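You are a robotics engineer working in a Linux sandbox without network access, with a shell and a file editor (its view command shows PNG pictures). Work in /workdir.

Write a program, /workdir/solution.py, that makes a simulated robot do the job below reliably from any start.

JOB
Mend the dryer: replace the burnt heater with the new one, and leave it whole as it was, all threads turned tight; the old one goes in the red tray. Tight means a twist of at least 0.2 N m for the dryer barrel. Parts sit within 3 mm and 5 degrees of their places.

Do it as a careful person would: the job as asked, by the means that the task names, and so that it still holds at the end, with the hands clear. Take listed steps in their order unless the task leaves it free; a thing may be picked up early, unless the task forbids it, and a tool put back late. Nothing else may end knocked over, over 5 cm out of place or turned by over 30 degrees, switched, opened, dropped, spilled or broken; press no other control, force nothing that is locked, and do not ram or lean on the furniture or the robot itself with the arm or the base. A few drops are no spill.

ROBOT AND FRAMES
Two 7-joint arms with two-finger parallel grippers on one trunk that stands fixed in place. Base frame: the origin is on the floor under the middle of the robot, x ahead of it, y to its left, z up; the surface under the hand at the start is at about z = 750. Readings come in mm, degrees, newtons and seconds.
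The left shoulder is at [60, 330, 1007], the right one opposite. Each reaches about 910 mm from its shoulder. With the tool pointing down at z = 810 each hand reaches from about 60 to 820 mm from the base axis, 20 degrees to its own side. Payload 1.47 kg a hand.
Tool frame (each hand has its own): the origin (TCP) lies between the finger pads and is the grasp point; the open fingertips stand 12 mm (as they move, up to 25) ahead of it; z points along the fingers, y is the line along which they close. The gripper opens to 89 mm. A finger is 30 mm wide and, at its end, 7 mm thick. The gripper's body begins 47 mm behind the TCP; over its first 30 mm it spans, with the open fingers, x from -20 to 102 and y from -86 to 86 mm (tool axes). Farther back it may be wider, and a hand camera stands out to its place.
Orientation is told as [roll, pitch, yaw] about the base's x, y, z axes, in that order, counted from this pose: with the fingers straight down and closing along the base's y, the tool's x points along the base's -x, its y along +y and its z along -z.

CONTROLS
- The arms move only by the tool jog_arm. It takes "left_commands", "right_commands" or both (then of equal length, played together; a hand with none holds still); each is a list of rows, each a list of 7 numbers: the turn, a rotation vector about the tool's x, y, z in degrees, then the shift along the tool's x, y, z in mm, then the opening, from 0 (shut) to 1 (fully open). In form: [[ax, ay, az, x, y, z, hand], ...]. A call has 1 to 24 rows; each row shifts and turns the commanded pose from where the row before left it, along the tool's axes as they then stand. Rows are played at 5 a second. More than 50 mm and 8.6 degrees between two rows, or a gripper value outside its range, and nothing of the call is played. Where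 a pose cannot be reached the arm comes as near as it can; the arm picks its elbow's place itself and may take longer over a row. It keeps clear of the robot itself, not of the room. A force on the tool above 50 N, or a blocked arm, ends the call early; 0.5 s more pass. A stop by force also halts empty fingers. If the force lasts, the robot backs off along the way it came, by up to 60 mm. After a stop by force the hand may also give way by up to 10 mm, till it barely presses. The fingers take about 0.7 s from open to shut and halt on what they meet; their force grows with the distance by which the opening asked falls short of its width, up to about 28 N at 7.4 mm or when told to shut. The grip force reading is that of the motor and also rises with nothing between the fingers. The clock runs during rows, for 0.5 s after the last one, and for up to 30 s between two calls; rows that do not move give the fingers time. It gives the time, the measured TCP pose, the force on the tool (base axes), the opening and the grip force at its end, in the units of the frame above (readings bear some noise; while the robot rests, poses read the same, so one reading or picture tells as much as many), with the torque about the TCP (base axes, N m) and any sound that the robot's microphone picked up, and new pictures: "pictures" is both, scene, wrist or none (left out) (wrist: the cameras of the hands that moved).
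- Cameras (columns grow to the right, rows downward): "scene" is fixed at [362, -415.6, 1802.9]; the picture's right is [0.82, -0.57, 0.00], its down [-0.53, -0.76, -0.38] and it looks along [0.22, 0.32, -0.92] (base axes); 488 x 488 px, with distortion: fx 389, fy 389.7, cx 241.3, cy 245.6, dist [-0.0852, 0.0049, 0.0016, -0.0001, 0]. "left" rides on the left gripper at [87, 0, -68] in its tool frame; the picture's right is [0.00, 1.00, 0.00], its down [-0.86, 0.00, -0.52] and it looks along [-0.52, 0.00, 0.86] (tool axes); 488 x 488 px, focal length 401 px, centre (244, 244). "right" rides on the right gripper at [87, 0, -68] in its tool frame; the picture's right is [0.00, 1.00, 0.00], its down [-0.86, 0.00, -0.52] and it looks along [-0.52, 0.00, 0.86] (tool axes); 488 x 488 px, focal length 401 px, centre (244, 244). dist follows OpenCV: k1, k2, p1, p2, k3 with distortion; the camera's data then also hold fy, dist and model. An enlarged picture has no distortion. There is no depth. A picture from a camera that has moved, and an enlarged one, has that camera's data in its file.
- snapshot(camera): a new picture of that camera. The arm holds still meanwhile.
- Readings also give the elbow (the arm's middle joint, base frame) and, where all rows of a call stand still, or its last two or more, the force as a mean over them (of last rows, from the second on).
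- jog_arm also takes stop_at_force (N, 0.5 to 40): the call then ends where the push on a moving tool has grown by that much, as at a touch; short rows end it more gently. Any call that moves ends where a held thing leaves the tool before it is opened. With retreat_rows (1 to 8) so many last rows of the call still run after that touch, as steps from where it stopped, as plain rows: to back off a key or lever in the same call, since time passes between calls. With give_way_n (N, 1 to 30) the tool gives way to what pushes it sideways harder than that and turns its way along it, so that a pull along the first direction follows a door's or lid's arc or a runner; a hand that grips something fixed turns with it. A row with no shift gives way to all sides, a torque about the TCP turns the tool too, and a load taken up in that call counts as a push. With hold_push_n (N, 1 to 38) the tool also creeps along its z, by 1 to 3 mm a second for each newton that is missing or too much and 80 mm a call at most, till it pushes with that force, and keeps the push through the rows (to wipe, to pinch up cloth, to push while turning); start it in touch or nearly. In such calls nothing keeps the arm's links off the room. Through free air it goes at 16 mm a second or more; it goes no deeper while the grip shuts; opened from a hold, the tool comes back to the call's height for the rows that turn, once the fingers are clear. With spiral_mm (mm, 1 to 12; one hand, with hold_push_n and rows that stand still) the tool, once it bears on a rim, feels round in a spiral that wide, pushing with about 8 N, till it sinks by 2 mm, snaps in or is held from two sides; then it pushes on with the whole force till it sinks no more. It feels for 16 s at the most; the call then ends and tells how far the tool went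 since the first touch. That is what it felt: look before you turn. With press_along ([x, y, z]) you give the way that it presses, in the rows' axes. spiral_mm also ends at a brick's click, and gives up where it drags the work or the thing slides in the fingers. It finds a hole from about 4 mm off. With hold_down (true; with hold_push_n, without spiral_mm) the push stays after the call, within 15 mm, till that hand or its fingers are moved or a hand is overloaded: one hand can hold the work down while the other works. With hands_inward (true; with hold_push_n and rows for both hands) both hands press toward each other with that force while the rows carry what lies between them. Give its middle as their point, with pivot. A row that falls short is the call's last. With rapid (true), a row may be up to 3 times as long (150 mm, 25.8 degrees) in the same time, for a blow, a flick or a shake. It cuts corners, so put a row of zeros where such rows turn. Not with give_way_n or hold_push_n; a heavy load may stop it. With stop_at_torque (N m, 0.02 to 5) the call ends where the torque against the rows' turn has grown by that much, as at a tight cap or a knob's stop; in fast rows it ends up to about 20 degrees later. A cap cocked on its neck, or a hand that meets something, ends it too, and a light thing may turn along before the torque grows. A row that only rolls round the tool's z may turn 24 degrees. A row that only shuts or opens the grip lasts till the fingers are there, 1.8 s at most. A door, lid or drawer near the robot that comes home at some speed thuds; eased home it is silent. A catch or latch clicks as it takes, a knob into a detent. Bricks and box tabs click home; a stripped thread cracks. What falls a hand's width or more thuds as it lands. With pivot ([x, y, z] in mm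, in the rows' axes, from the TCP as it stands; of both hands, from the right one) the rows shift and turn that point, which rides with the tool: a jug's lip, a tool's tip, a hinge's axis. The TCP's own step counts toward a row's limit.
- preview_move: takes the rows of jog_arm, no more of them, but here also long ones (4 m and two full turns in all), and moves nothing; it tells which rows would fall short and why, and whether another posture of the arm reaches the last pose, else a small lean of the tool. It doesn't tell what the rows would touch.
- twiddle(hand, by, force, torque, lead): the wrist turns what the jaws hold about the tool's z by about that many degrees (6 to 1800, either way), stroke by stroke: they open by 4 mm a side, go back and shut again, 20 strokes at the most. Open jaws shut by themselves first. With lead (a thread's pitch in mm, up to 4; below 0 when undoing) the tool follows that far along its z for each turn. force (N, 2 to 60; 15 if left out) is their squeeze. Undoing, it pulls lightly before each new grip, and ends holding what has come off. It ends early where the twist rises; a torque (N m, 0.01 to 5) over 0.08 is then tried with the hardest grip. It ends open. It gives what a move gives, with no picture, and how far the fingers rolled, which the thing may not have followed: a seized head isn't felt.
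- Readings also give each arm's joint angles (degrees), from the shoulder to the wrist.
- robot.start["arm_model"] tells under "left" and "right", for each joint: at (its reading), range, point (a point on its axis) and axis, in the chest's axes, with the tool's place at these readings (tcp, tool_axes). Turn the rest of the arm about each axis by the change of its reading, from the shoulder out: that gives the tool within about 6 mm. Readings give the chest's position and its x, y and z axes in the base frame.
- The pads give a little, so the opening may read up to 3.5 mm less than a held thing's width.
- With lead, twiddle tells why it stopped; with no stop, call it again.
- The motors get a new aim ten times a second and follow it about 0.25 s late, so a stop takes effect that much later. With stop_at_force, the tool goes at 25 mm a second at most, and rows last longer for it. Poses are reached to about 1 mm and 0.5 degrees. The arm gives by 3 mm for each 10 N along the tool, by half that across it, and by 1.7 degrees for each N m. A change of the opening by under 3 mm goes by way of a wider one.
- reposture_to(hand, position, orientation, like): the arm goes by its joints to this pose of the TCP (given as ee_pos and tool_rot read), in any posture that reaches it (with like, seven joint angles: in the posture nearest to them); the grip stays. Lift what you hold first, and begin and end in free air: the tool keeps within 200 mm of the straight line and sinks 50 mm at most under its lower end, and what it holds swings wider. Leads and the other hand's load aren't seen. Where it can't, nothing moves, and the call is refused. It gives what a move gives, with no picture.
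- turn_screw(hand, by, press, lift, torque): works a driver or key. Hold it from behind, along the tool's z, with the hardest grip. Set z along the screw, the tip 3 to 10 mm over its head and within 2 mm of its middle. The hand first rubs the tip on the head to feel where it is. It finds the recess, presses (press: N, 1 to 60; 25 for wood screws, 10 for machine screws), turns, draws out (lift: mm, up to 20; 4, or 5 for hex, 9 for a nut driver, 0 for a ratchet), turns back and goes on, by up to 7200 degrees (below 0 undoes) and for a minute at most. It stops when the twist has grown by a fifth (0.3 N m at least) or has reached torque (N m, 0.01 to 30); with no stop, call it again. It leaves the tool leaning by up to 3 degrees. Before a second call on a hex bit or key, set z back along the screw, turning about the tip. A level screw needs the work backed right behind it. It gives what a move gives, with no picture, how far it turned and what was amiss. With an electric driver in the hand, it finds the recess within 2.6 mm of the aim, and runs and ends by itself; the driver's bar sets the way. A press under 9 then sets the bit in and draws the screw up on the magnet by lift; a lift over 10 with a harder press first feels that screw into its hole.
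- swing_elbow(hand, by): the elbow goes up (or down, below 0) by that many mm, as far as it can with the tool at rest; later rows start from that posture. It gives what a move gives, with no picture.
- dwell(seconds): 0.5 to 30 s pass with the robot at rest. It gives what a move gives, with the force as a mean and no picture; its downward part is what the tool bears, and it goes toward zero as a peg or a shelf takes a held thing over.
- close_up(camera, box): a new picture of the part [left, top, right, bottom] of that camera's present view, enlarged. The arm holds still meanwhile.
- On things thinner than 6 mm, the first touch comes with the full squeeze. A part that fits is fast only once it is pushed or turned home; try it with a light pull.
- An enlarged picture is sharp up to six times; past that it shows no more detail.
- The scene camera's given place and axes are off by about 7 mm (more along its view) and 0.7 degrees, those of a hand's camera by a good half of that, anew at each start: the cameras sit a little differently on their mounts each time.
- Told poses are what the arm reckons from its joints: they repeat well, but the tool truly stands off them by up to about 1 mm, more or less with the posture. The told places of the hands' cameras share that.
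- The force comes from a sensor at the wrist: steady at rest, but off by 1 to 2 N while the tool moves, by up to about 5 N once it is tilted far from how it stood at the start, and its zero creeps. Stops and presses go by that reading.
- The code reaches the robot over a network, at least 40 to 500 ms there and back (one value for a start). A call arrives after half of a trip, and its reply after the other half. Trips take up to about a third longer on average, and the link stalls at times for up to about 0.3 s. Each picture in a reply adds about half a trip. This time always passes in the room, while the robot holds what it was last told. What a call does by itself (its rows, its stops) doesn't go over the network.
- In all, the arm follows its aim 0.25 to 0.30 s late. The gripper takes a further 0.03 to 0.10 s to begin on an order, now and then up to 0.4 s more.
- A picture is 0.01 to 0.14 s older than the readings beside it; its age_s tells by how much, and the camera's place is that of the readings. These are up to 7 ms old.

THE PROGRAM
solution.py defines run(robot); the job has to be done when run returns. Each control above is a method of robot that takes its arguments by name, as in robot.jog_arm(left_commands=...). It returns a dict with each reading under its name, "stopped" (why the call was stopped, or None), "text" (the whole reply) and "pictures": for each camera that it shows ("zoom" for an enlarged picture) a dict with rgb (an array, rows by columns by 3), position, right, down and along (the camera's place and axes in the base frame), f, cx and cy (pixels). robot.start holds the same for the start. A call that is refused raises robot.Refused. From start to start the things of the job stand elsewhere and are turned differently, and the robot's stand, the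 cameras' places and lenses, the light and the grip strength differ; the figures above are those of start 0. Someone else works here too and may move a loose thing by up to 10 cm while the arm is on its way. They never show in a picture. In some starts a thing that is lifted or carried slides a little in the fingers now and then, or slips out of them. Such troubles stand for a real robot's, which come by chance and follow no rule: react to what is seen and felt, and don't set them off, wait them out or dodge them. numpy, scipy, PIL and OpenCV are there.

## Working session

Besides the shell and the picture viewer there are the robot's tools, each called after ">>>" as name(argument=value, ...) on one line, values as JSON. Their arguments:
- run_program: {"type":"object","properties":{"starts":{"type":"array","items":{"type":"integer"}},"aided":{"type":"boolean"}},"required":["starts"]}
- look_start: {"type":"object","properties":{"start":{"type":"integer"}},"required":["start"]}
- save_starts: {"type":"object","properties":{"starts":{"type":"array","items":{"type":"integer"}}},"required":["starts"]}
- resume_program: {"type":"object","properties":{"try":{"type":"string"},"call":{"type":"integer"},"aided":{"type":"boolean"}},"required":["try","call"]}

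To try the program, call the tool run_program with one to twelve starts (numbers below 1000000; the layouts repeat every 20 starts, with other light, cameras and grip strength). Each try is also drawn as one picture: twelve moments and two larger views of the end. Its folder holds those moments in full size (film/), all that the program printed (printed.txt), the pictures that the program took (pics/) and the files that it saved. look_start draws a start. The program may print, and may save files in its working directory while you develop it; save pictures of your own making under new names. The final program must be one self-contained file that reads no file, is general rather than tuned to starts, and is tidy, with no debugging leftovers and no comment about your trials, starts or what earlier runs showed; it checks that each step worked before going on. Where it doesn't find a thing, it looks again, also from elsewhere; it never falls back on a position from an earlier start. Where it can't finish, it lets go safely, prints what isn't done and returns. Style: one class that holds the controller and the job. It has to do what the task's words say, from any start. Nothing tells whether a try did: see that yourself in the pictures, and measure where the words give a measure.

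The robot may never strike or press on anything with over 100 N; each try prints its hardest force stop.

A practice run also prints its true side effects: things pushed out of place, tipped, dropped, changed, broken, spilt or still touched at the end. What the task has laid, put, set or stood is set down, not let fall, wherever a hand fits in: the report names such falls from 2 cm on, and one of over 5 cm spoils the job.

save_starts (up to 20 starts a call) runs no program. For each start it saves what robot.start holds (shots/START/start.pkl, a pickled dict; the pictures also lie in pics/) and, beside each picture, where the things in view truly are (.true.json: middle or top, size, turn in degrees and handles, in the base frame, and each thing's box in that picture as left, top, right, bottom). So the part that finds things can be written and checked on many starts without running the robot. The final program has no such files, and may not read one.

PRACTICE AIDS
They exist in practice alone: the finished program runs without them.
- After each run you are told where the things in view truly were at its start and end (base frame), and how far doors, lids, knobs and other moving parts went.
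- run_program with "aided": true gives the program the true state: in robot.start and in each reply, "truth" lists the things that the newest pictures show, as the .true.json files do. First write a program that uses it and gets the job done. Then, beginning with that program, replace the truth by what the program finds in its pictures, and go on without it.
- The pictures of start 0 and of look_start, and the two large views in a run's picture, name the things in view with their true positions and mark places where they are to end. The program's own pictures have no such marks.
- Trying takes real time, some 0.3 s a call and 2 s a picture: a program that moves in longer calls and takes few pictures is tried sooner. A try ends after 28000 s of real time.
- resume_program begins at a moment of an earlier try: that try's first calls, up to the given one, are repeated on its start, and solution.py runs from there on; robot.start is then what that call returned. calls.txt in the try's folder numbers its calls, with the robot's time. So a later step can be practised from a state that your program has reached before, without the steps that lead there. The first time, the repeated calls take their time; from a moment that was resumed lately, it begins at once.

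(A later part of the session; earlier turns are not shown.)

```bash
cd /workdir/dev; ls; cat build.sh; wc -l vis.py job.py hook.py; cat job.py
```

```text
build.sh
cal.pkl
dt.py
hook.py
hook_v1.py
ik.py
job.py
job_v1.py
lg.sh
lv.py
shp.py
sl.py
sm.py
t1.py
t10.py
t11.py
t12.py
t2.py
t3.py
t4.py
t5.py
t6.py
t7.py
t7b.py
t8.py
t9.py
vis.py
vis_v1.py
#!/bin/bash
cd /workdir/dev; cat vis.py job.py "$@" > ../solution.py; python -c "import ast;ast.parse(open('/workdir/solution.py').read())"; python -m pyflakes ../solution.py 2>/dev/null | head
  531 vis.py
  698 job.py
   94 hook.py
 1323 total


# ---------------------------------------------------------------- the job

THREAD_TURN, THREAD_RISE, STROKE = 1080.0, 6.0, 216.0
TIGHT = 0.42
TRAY_FLOOR = DESK + 4

SIDE = {"left": 1, "right": -1}
WORK_WINDING = 30.0
TIPS = 23.0
WRIST_LENGTH, ARM_REACH = 247.0, 712.0
TO_TOOL = np.array([-1.0, 1.0, -1.0])
STILL = np.eye(4)


def droop(shape):
    """How far a part can slide down in the fingers before it leaves them."""
    return shape.height - shape.hold + TIPS


def grips(thing):
    """Hand poses that hold a standing part from above; a heater is held on two of its fins."""
    spins = range(90, 450, 60) if thing.shape.period == 60 else range(0, 360, 5)
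    return [thing.pose @ upright((0, 0, thing.shape.hold), spin) for spin in spins]


class DryerMender:
    """Replaces the dryer's heater.

    Hand poses are the tool's with z up and x ahead. A LookupError means that a
    thing is not where it should be, so that the step can be tried anew; a
    RuntimeError means that the job cannot go on.
    """

    def __init__(self, robot):
        self.robot = robot
        self.now = dict(robot.start)
        self.lens = {hand: robot.start["pictures"][hand] for hand in SIDE}
        self.camera_to_hand = {hand: np.linalg.inv(told_camera(self.lens[hand])) @ self.hand_pose(hand) for hand in SIDE}
        self.mount = {hand: np.eye(4) for hand in SIDE}
        self.opening = {hand: OPEN for hand in SIDE}
        self.held = {hand: None for hand in SIDE}
        self.grasp = {}
        self.things = {}
        self.jig = self.tray = self.axis = None

    # ------------------------------------------------------- what is where

    def note(self, shape, where, sure=True):
        self.things[shape.name] = SimpleNamespace(shape=shape, pose=where, sure=sure)

    def note_fallen(self, hand):
        """Remember the place under the hand as the first one to look at for the part that it held."""
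        shape, where = self.held[hand], self.held_pose(hand)
        z = np.clip(where[2, 3], shape.seat, max(self.stack_top(), shape.seat)) if apart(where, self.jig) < 40 else DESK
        self.note(shape, upright([*where[:2, 3], z], yaw_of(where)), sure=False)

    def on_dryer(self, where):
        return apart(where, self.jig) < 20 and where[2, 3] > DESK + 40

    def seated(self, thing, slack=2.0):
        return self.on_dryer(thing.pose) and abs(thing.pose[2, 3] - thing.shape.seat) < slack and tilt_of(thing.pose) < 3

    def askew(self, thing):
        """By how much a part on the dryer is turned from its place."""
        return wrap(yaw_of(thing.pose) - yaw_of(self.jig), thing.shape.period) if thing.shape.period else 0.0

    def in_tray(self, thing):
        x, y, z = np.abs(apply(np.linalg.inv(self.tray), middle_of(thing.shape, thing.pose)))
        return x < 52 and y < 37 and z < 33

    def stack_top(self):
        return max(hull(thing.shape, thing.pose)[:, 2].max() for thing in self.things.values() if self.on_dryer(thing.pose))

    def obstacles(self, but):
        """What is known to stand on the desk, as upright cylinders: x, y, radius, top."""
        posts = [(*self.jig[:2, 3], 34, BODY.seat), (*self.jig[:2, 3], 56, DESK + 42)]
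        posts += [(*apply(self.jig, (x, 0, 0))[:2], 42, DESK + 52) for x in (60, 100, 135)]
        posts += [(*apply(self.tray, np.add(a, np.subtract(b, a) * t))[:2], 8, DESK + 30)
                  for a, b in rim(68, 53, 0, 0) for t in np.linspace(0, 1, 12)]
        posts += [(*apply(thing.pose, (0, 0, thing.shape.height * t))[:2], thing.shape.radius,
                   hull(thing.shape, thing.pose)[:, 2].max())
                  for name, thing in self.things.items() if name != but.name for t in (0.1, 0.5, 0.9)]
        return np.array(posts)

    # -------------------------------------------------------------- motion

    def hand_pose(self, hand):
        turn = Rotation.from_euler("xyz", self.now[f"{hand}_tool_rot"], degrees=True)
        return pose(self.now[f"{hand}_ee_pos"], turn.as_rotvec(degrees=True))

    def held_pose(self, hand):
        return self.hand_pose(hand) @ self.grasp[hand]

    def holding(self, hand, where, above=0.0):
        """The hand pose that has the held part this far above a pose."""
        return shifted(where, (0, 0, above)) @ np.linalg.inv(self.grasp[hand])

    def load(self, hand):
        """Force and torque on the resting tool."""
        self.now.update(self.robot.dwell(seconds=0.5))
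        return np.array([self.now[f"{hand}_force"], self.now[f"{hand}_moment"]])

    def winding(self, hand, where):
        """How far a hand pose is rolled toward the side on which the wrist has room."""
        return (SIDE[hand] * yaw_of(where) + 50) % 360 - 50

    def work_pose(self, hand, position, winding=WORK_WINDING):
        return upright(position, SIDE[hand] * winding)

    def arm_span(self, hand, where):
        shoulder = apply(pose(self.now["chest position"]), (60, 330 * SIDE[hand], 0))
        return apply(where, (0, 0, WRIST_LENGTH)) - shoulder

    def overreach(self, hand, where):
        return np.linalg.norm(self.arm_span(hand, where)) - ARM_REACH

    def raised(self, hand, where, z):
        """The hand pose brought up to height z, or as near to that as the arm reaches."""
        span = self.arm_span(hand, where)
        room = np.sqrt(max(ARM_REACH ** 2 - span[0] ** 2 - span[1] ** 2, 0.0)) - span[2]
        return shifted(where, (0, 0, max(min(z - where[2, 3], room), 0.0)))

    def within_reach(self, hand, where):
        """The hand pose drawn toward the shoulder until the arm reaches it."""
        while self.overreach(hand, where) > -3:
            where = shifted(where, -5 * unit(self.arm_span(hand, where) * [1, 1, 0]))
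        return where

    def play(self, hand, steps, openings=(), **stops):
        """Play steps in the hand's own axes; tells whether something stopped them."""
        openings = [*openings, *[self.opening[hand]] * len(steps)]
        rows = [[*map(float, turn_of(step) * TO_TOOL), *map(float, step[:3, 3] * TO_TOOL), min(width / OPEN, 1.0)]
                for step, width in zip(steps, openings)]
        for first in range(0, len(rows), 24):
            self.now.update(self.robot.jog_arm(**{f"{hand}_commands": rows[first:first + 24]}, **stops))
            if self.now["stopped"]:
                break
        stopped = bool(self.now["stopped"])
        shape = self.held[hand]
        if shape and stopped:
            self.load(hand)
        if shape and self.now[f"{hand}_gripper_width"] < shape.width - 9:
            self.note_fallen(hand)
            self.set_fingers(hand, OPEN)
            raise LookupError(f"the {shape.name} left the fingers")
        return stopped

    def move(self, hand, goal, step=40.0, touch=None):
        """Go straight to a hand pose; with `touch` (N), tells whether a push that hard ended the move."""
        if self.overreach(hand, goal) > 4:
            raise RuntimeError(f"a place is out of the {hand} arm's reach")
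        ends = [np.array([*where[:3, 3], *turn_of(where @ upright((0, 0, 0), -yaw_of(where)))[:2],
                          SIDE[hand] * self.winding(hand, where)]) for where in (self.hand_pose(hand), goal)]
        span = ends[1] - ends[0]
        count = int(max(np.linalg.norm(span[:3]) / step, (np.linalg.norm(span[3:5]) + abs(span[5])) / 8)) + 1
        path = [pose(way[:3], (*way[3:5], 0)) @ upright((0, 0, 0), way[5]) for way in np.linspace(*ends, count + 1)]
        steps = [np.linalg.inv(a) @ b for a, b in zip(path, path[1:])]
        if touch and self.play(hand, steps, stop_at_force=touch):
            return True
        if not touch and self.play(hand, steps + [STILL] * 2):
            if self.held[hand]:
                self.check_grasp(hand)
            raise LookupError(f"the {hand} arm was stopped on its way")
        miss = np.linalg.inv(goal) @ self.hand_pose(hand)
        if np.linalg.norm(miss[:3, 3]) > 12 or np.linalg.norm(turn_of(miss)) > 4:
            raise RuntimeError(f"the {hand} arm fell short of its goal")
        return False

    def settle(self, hand, goal):
        """Go to a hand pose and work off what the arm's friction leaves of the move."""
        for _ in range(3):
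            self.move(hand, goal)
            miss = np.linalg.inv(goal) @ self.hand_pose(hand)
            if np.linalg.norm(miss[:2, 3]) < 0.5 and abs(miss[2, 3]) < 1.0 and tilt_of(miss) < 0.45:
                return

    def rise(self, hand, by, step=20.0):
        start = self.hand_pose(hand)
        self.move(hand, self.raised(hand, start, start[2, 3] + by) if by > 0 else shifted(start, (0, 0, by)), step)

    def travel(self, hand, goal):
        """Go up, across and down, so high that a part clears the work even if it slides to the fingertips."""
        start = self.hand_pose(hand)
        if apart(start, goal) > 20 or np.linalg.norm(turn_of(np.linalg.inv(start) @ goal)) > 20:
            tops = [hull(thing.shape, thing.pose)[:, 2].max() for thing in self.things.values()]
            hang = TIPS + 3 + (self.held[hand].height if self.held[hand] else 25)
            for end in (start, goal):
                above = self.raised(hand, end, max([top + hang for top in tops] + [DESK + 175]))
                if above[2, 3] > end[2, 3] + 5:
                    self.move(hand, above, 30.0 if end is start else 40.0)
        self.move(hand, goal, 30.0)

    def roll(self, hand, by, step=24.0, **stops):
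        count = int(np.ceil(abs(by) / step))
        return self.play(hand, [upright((0, 0, 0), by / count)] * count, **stops)

    def set_fingers(self, hand, width, via=()):
        self.held[hand] = None
        self.opening[hand] = width
        if self.play(hand, [STILL] * (len(via) + 2), via):
            self.play(hand, [STILL] * 2)

    def grip(self, hand, shape, where):
        self.set_fingers(hand, 0, via=[shape.width + 5])
        if abs(self.now[f"{hand}_gripper_width"] - shape.width) > 6:
            self.set_fingers(hand, shape.width + 24)
            raise LookupError(f"the fingers did not close on the {shape.name}")
        self.held[hand] = shape
        self.grasp[hand] = np.linalg.inv(self.hand_pose(hand)) @ where
        self.things.pop(shape.name, None)

    def release(self, hand):
        shape = self.held[hand]
        self.note(shape, self.held_pose(hand))
        self.set_fingers(hand, shape.width + 18, via=[shape.width + 3])

    def let_go(self, hand):
        """Open the fingers and draw them up off the part."""
        top = hull(self.held[hand], self.held_pose(hand))[:, 2].max()
        self.release(hand)
        self.rise(hand, top + 45 - self.hand_pose(hand)[2, 3])

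    def rest(self, hand):
        self.travel(hand, self.work_pose(hand, (400, 420 * SIDE[hand], DESK + 330)))

    # -------------------------------------------------------------- seeing

    def look(self, hand, points=None):
        """A picture from the hand's camera: all of its view, or enlarged on some points."""
        box = [0, 0, SIZE, SIZE]
        if points is not None:
            lens = self.lens[hand]
            camera = self.hand_pose(hand) @ np.linalg.inv(self.camera_to_hand[hand]) @ self.mount[hand]
            whole = SimpleNamespace(camera=camera, f=lens["f"], centre=np.array([lens["cx"], lens["cy"]]))
            pixels = np.clip(project(whole, points)[0], 0, SIZE)
            side = int(np.clip(np.ptp(pixels, axis=0).max(), SIZE / 5, SIZE))
            left, top = np.clip((pixels.min(0) + pixels.max(0) - side) / 2, 0, SIZE - side).astype(int).tolist()
            box = [left, top, left + side, top + side]
        picture = self.robot.close_up(camera=hand, box=box)["pictures"]["zoom"]
        opening = self.held[hand].width if self.held[hand] else self.now[f"{hand}_gripper_width"]
        return make_view(picture, self.mount[hand], told_camera(picture) @ self.camera_to_hand[hand], opening)

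    def overviews(self, hand, centre):
        """Wide views from high over the desk: of a spot, then of what lies around it."""
        for x, y in ((0, 0), (-110, 0), (60, 170), (60, -170), (-110, 170), (-110, -170), (0, 330), (0, -330)):
            place = (max(centre[0] + x - 90, 280), centre[1] + y - SIDE[hand] * 35, DESK + 340)
            viewpoint = self.within_reach(hand, self.work_pose(hand, place))
            if SIDE[hand] * viewpoint[1, 3] > -160:
                self.travel(hand, viewpoint)
                if not self.held[hand] and self.opening[hand] < OPEN:
                    self.set_fingers(hand, OPEN)
                yield self.look(hand)

    def make_out(self, hand, shape, guesses, span, loose):
        """The best fit of a part, in any of its forms, near one of the guesses."""
        view = self.look(hand, np.concatenate([hull(shape, guess, span + 5) for guess in guesses]))
        forms = (SHIELD, TUBE) if shape.name == SHIELD.name else (shape,)
        return likeliest(find_near(view, form, guess, span, loose) for form in forms for guess in guesses)

    def inspect(self, hand, shape, guess, loose):
        """Measure a part from close above, from several sides if need be; None if it is not near the guess."""
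        fits = []
        for winding in (0, 40, 120, 200):
            place = [*middle_of(shape, guess)[:2], hull(shape, guess)[:, 2].max() + 45]
            self.travel(hand, self.within_reach(hand, self.work_pose(hand, place, WORK_WINDING + winding)))
            found = self.make_out(hand, shape, [guess], 16, loose)
            if found.support < 0.45 and not fits:
                return None
            misses = np.linalg.norm([middle_of(shape, where) for where in [guess] + [other.pose for other in fits]]
                                    - middle_of(shape, found.pose), axis=1)
            if (found.support > 0.68 and misses[0] < 8) or (found.support > 0.55 and (misses[1:] < 2.5).any()):
                return found
            fits.append(found)
            guess = likeliest(fits).pose
        return None

    def sightings(self, hand, shape, centre):
        """Look round from high up for a part: on the dryer, standing on the desk, or lying there."""
        others = [middle_of(thing.shape, thing.pose) for name, thing in self.things.items() if name != shape.name]
        for wide in self.overviews(hand, centre):
            below = max(hull(thing.shape, thing.pose)[:, 2].max() for name, thing in self.things.items()
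                        if name != shape.name and self.on_dryer(thing.pose))
            perches = [upright([*self.axis, z]) for z in np.arange(shape.seat, below + 6, 6)]
< truncated lines 321-436 >
...art, to the best of these hand poses, and grip it."""
        shape, goal = thing.shape, self.best_hand_pose(hand, thing.shape, choices)
        way = hull(shape, thing.pose)[:, 2].max() + TIPS + 8 - goal[2, 3]
        self.travel(hand, goal @ pose((0, 0, way)))
        self.set_fingers(hand, shape.width + 24)
        found = None
        if not self.move(hand, goal @ pose((0, 0, 3)), 4.0, touch=4):
            self.settle(hand, goal)
            found = find_held(self.look(hand, hull(shape, thing.pose, 12)), shape, thing.pose)
        if not found or found.support < 0.5 or np.linalg.norm(found.pose[:3, 3] - thing.pose[:3, 3]) > 5:
            self.rise(hand, way + 15)
            raise LookupError(f"the {shape.name} is not between the fingers")
        self.grip(hand, shape, found.pose)

    def pick(self, hand, thing):
        """Grip a part from above and lift it clear of what it stands on."""
        if lies(thing.pose):
            thing = self.stand_up(hand, thing)
        shape, on_dryer = thing.shape, self.on_dryer(thing.pose)
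        if shape is BARREL and on_dryer and thing.pose[2, 3] < BARREL.seat + THREAD_RISE + 3:
            self.unscrew(hand, thing)
        else:
            self.close_on(hand, thing, grips(thing))
        if on_dryer and shape.name == SHIELD.name and self.on_dryer(self.things[BURNT.name].pose):
            self.shed_burnt_heater(hand)
        top = self.stack_top() if on_dryer else thing.pose[2, 3]
        self.rise(hand, top + 30 - self.held_pose(hand)[2, 3], 10.0)
        self.check_grasp(hand)

    def stand_up(self, hand, thing):
        """Take a lying part across its waist, leaning toward its top, and stand it on its foot."""
        shape = thing.shape
        spot = self.free_spot(hand, shape)
        along = thing.pose[:3, 2]
        waist = apply(thing.pose, (0, 0, max(0.57 * shape.height, 36)))
        waist[2] = max(waist[2], hull(shape, thing.pose)[:, 2].min() + TIPS + 7)
        heading = np.degrees(np.arctan2(-along[1], -along[0]))
        self.close_on(hand, thing, [upright(waist, heading) @ pose(turn=(0, -20, 0))])
        self.rise(hand, 45, 10.0)
        self.check_grasp(hand)
        self.set_down(hand, spot)
        thing = self.locate(hand, shape)
        if lies(thing.pose):
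            raise LookupError(f"the {shape.name} fell over")
        return thing

    def shed_burnt_heater(self, hand):
        """Raise the shield a little and rock it until the heater, which may come along, is back on its seat."""
        heater = self.things[BURNT.name].pose
        self.rise(hand, 8.0, 2.0)
        for turn in (4, -8, 8, -8, 8, -4):
            if flange_is_down(self.look(hand, hull(BURNT, heater, 15)), heater[:3, 3]):
                return
            self.roll(hand, turn, 2.0)

    def carry_over(self, hand, targets, above=0.0):
        """Bring the held part well over the best of these poses, all at one place; gives that pose."""
        goal = self.best_hand_pose(hand, self.held[hand], [self.holding(hand, target) for target in targets])
        target = goal @ self.grasp[hand]
        self.travel(hand, self.raised(hand, goal, goal[2, 3] + above + droop(self.held[hand]) + 5))
        self.check_grasp(hand)
        return target

    def set_down(self, hand, spot):
        """Stand the held part on a level spot, feeling for it."""
        shape = self.held[hand]
        target = self.carry_over(hand, [upright(spot, yaw) for yaw in range(0, 360, 5)])
        touched = (self.move(hand, self.holding(hand, target, 14), 4.0, touch=4)
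                   or self.move(hand, self.holding(hand, target, -6), 2.0, touch=3))
        if not touched or abs(self.check_grasp(hand)[2, 3] - spot[2]) > 4:
            raise LookupError(f"the {shape.name} found no footing")
        self.bed_down(hand, spot[2])

    def bed_down(self, hand, z):
        """Let go of a part that stands at height z.

        The pads catch the grille of a shield that slides; it is first pressed back into the shield.
        """
        slide = self.hand_pose(hand)[2, 3] - z - self.held[hand].hold
        if self.held[hand] is SHIELD and slide > 6:
            self.play(hand, [pose((0, 0, -1))] * round(slide + 4), stop_at_force=35)
            self.rise(hand, 5.0)
        self.grasp[hand] = np.linalg.inv(self.hand_pose(hand)) @ upright([*self.held_pose(hand)[:2, 3], z],
                                                                         yaw_of(self.held_pose(hand)))
        self.let_go(hand)

    def put_aside(self, hand):
        """Put down whatever the fingers hold, without relying on how it sits in them."""
        shape = self.held[hand]
        spot = self.free_spot(hand, shape)
        lowest = self.work_pose(hand, spot + (0, 0, TIPS + 2))
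        self.travel(hand, shifted(lowest, (0, 0, shape.height + 10)))
        if not self.move(hand, lowest, 2.0, touch=3) and shape is SHIELD:
            self.held[hand] = GRILLE
        self.grasp[hand] = pose()
        self.bed_down(hand, DESK)

    def feel_ledge(self, hand, unloaded):
        """Press lightly, and tell from the torque on which side the held part's rim is caught."""
        start = self.hand_pose(hand)
        for _ in range(3):
            self.rise(hand, -2.0)
            force, torque = self.load(hand) - unloaded
            if force[2] > 2:
                break
        self.move(hand, shifted(start, (0, 0, 2)))
        return unit(np.array([-torque[1], torque[0], 0.0])) if force[2] > 2 else np.zeros(3)

    def fit_on(self, hand, z, slack):
        """Lower the held part over the dryer's axis to height z, edging off every ledge that it meets."""
        shape = self.held[hand]
        entry = self.stack_top() - z
        yaws = yaw_of(self.jig) + np.arange(0, 360, shape.period or 5)
        target = self.carry_over(hand, [upright([*self.axis, z], yaw) for yaw in yaws], entry)
        self.move(hand, self.holding(hand, target, entry + 12), 4.0, touch=4)
        self.settle(hand, self.holding(hand, target, entry + 9))
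        self.check_grasp(hand)
        self.settle(hand, self.holding(hand, target, entry + 4))
        unloaded, aim = self.load(hand), target
        for _ in range(12):
            self.move(hand, self.holding(hand, aim, -5), 2.0, touch=4)
            where = self.check_grasp(hand)
            above = where[2, 3] - z
            if above < slack:
                return
            offset = where[:3, 3] - target[:3, 3] + 0.7 * self.feel_ledge(hand, unloaded)
            aim = shifted(target, np.clip(offset * [1, 1, 0], -2.5, 2.5))
            self.settle(hand, self.holding(hand, aim, above + 2))
        raise LookupError(f"the {shape.name} does not go onto its seat")

    def install(self, hand, shape):
        """Get a part onto its seat on the dryer, wherever it is now, after a look at what goes under it."""
        if not self.things[shape.name].sure:
            self.locate(hand, shape)
        if shape is not GRILLE and not self.on_dryer(self.things[shape.name].pose):
            if shape is HEATER:
                self.calibrate(hand, BODY, upright([*self.axis, BODY.seat], yaw_of(self.jig)))
            else:
                self.install(hand, SHIELD if shape is BARREL else HEATER)
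        thing = self.locate(hand, shape)
        if shape is BARREL:
            self.pick(hand, thing)
            self.fit_on(hand, BARREL.seat + THREAD_RISE, 2.6)
            self.tighten(hand)
            thing = self.locate(hand, shape)
        elif not self.seated(thing):
            self.pick(hand, thing)
            self.fit_on(hand, shape.seat, 1.8)
            self.rise(hand, -3.0)
            self.bed_down(hand, shape.seat)
            thing = self.locate(hand, shape)
        if self.seated(thing) and abs(self.askew(thing)) > 3:
            self.close_on(hand, thing, grips(thing))
            self.roll(hand, -self.askew(thing), 2.0)
            self.let_go(hand)
            thing = self.locate(hand, shape)
        if not self.seated(thing):
            raise LookupError(f"the {shape.name} does not sit on the dryer")
        self.axis = thing.pose[:2, 3]
        if thing.shape is TUBE:
            self.install(hand, GRILLE)

    def regrip_barrel(self, hand, winding, z):
        """Let go of the barrel, whose foot is now at height z, and take it again with the hand wound anew."""
        where = upright([*self.axis, z], yaw_of(self.held_pose(hand)))
        self.release(hand)
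        self.roll(hand, SIDE[hand] * (winding - self.winding(hand, self.hand_pose(hand))))
        self.move(hand, self.work_pose(hand, where[:3, 3] + (0, 0, BARREL.hold), winding))
        self.grip(hand, BARREL, where)

    def unscrew(self, hand, barrel):
        """Turn the barrel back until a light pull no longer brings the dryer's weight along."""
        z, top = barrel.pose[2, 3], BARREL.seat + THREAD_RISE
        self.axis = barrel.pose[:2, 3]
        unloaded = self.load(hand)
        self.close_on(hand, barrel, [self.work_pose(hand, barrel.pose[:3, 3] + (0, 0, BARREL.hold), WORK_WINDING + STROKE)])
        for _ in range(round(2 * THREAD_TURN / STROKE)):
            self.roll(hand, STROKE)
            z = min(z + THREAD_RISE * STROKE / THREAD_TURN, top)
            if z > top - 0.6:
                self.roll(hand, 20)
                self.rise(hand, 5.0, 2.0)
                if (self.load(hand) - unloaded)[0, 2] > -2.6:
                    return
                self.rise(hand, -5.0, 2.0)
            self.regrip_barrel(hand, WORK_WINDING + STROKE, z)
        self.let_go(hand)
        raise RuntimeError("the barrel does not come off its thread")

    def tighten(self, hand):
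        """Screw the held barrel down: briskly at first, slowly near the end, and last by measured twist."""
        turned, zero = 0.0, self.load(hand)[1, 2]
        for _ in range(round(2 * THREAD_TURN / STROKE)):
            before = self.winding(hand, self.hand_pose(hand))
            self.rise(hand, -1.2)
            brisk = float(np.clip(THREAD_TURN - 50 - turned, 0, STROKE))
            felt = brisk > 0 and self.roll(hand, -brisk, stop_at_torque=0.15)
            felt = felt or (brisk < STROKE and self.roll(hand, brisk - STROKE, 4.0, stop_at_torque=0.15))
            felt = felt or self.load(hand)[1, 2] - zero > 0.08
            while felt and self.winding(hand, self.hand_pose(hand)) < 275:
                self.roll(hand, -3.0)
                if self.load(hand)[1, 2] - zero > TIGHT:
                    return self.let_go(hand)
            turned += self.winding(hand, self.hand_pose(hand)) - before
            self.regrip_barrel(hand, WORK_WINDING, BARREL.seat + THREAD_RISE * max(1 - turned / THREAD_TURN, 0))
        self.let_go(hand)
        raise LookupError("the barrel does not tighten")

    # --------------------------------------------------------------- steps

    def find_dryer(self, hand):
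        for wide in self.overviews(hand, (530, 0)):
            for guess in rough_poses(wide, BARREL, upright((0, 0, BARREL.seat))):
                found = self.make_out(hand, BARREL, [guess], 24, False)
                if found.support > 0.58:
                    plates = [upright([*found.pose[:2, 3], DESK], yaw) for yaw in range(0, 360, 2)]
                    plate = best_fit(wide, JIG, best_of(wide, JIG, plates, 3), [3, 3, 0, 0, 0, 3], (4, 3, 2, 1, 0.6))
                    if plate.support > 0.2:
                        return found, plate
        raise RuntimeError("the dryer is nowhere to be seen")

    def survey(self, hand):
        self.rest("left")
        barrel, plate = self.find_dryer(hand)
        self.note(BARREL, barrel.pose)
        self.calibrate(hand, BARREL, upright([*barrel.pose[:2, 3], BARREL.seat]))
        self.jig = upright([*self.axis, DESK], yaw_of(plate.pose))
        for shape in (BODY, BURNT, SHIELD, BARREL):
            self.note(shape, upright([*self.axis, shape.seat], yaw_of(self.jig)))
        self.locate_tray(hand, self.axis + (40, -250))

    def take_off(self, hand, shape):
        """Get a part off the dryer and stand it on the desk."""
        known = self.things[shape.name]
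        spot = self.free_spot(hand, shape) if known.sure and self.on_dryer(known.pose) else None
        thing = self.locate(hand, shape)
        if apart(thing.pose, self.jig) < 150 or lies(thing.pose):
            spot = self.free_spot(hand, shape) if spot is None else spot
            self.pick(hand, thing)
            self.set_down(hand, spot)

    def discard_burnt_heater(self, hand):
        self.locate_tray(hand, self.tray[:2, 3])
        thing = self.locate(hand, BURNT)
        if not (self.in_tray(thing) and lies(thing.pose)):
            self.pick(hand, thing)
            self.set_down(hand, self.tray[:3, 3] + (0, 0, TRAY_FLOOR - DESK))
            self.locate_tray(hand, self.tray[:2, 3])
            if not self.in_tray(self.locate(hand, BURNT)):
                raise LookupError("the burnt heater is not in the tray")
        self.rest(hand)

    def fit_new_heater(self, hand):
        if HEATER.name not in self.things:
            self.note(HEATER, upright([*(self.axis + (40, 250)), DESK]), sure=False)
        self.install(hand, HEATER)
        self.rest(hand)

    def attempt(self, hand, step, *arguments):
        """Do a step, anew with an empty hand each time that a thing was not where it should be."""
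        for tries_left in reversed(range(4)):
            try:
                if self.held[hand]:
                    self.put_aside(hand)
                return step(hand, *arguments)
            except LookupError:
                if not tries_left:
                    raise

    def withdraw(self):
        """Leave both hands empty and clear of the work, as far as they can be."""
        for hand in SIDE:
            try:
                if self.held[hand]:
                    self.put_aside(hand)
                self.rest(hand)
            except (LookupError, RuntimeError, self.robot.Refused) as trouble:
                print(f"The {hand} hand is not clear, because {trouble}.")

    def run(self):
        steps = [("find the dryer and the tray", "right", self.survey),
                 ("take off the barrel", "right", self.take_off, BARREL),
                 ("take off the heat shield", "right", self.take_off, SHIELD),
                 ("put the burnt heater in the red tray", "right", self.discard_burnt_heater),
                 ("fit the new heater", "left", self.fit_new_heater),
                 ("refit the heat shield and its grille", "right", self.install, SHIELD),
                 ("screw the barrel on tight", "right", self.install, BARREL)]
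        for index, (_, *step) in enumerate(steps):
            try:
                self.attempt(*step)
            except (LookupError, RuntimeError, self.robot.Refused) as trouble:
                print(f"Stopped because {trouble}. Not done: " + "; ".join(step[0] for step in steps[index:]) + ".")
                break
        self.withdraw()


def run(robot):
    DryerMender(robot).run()
```

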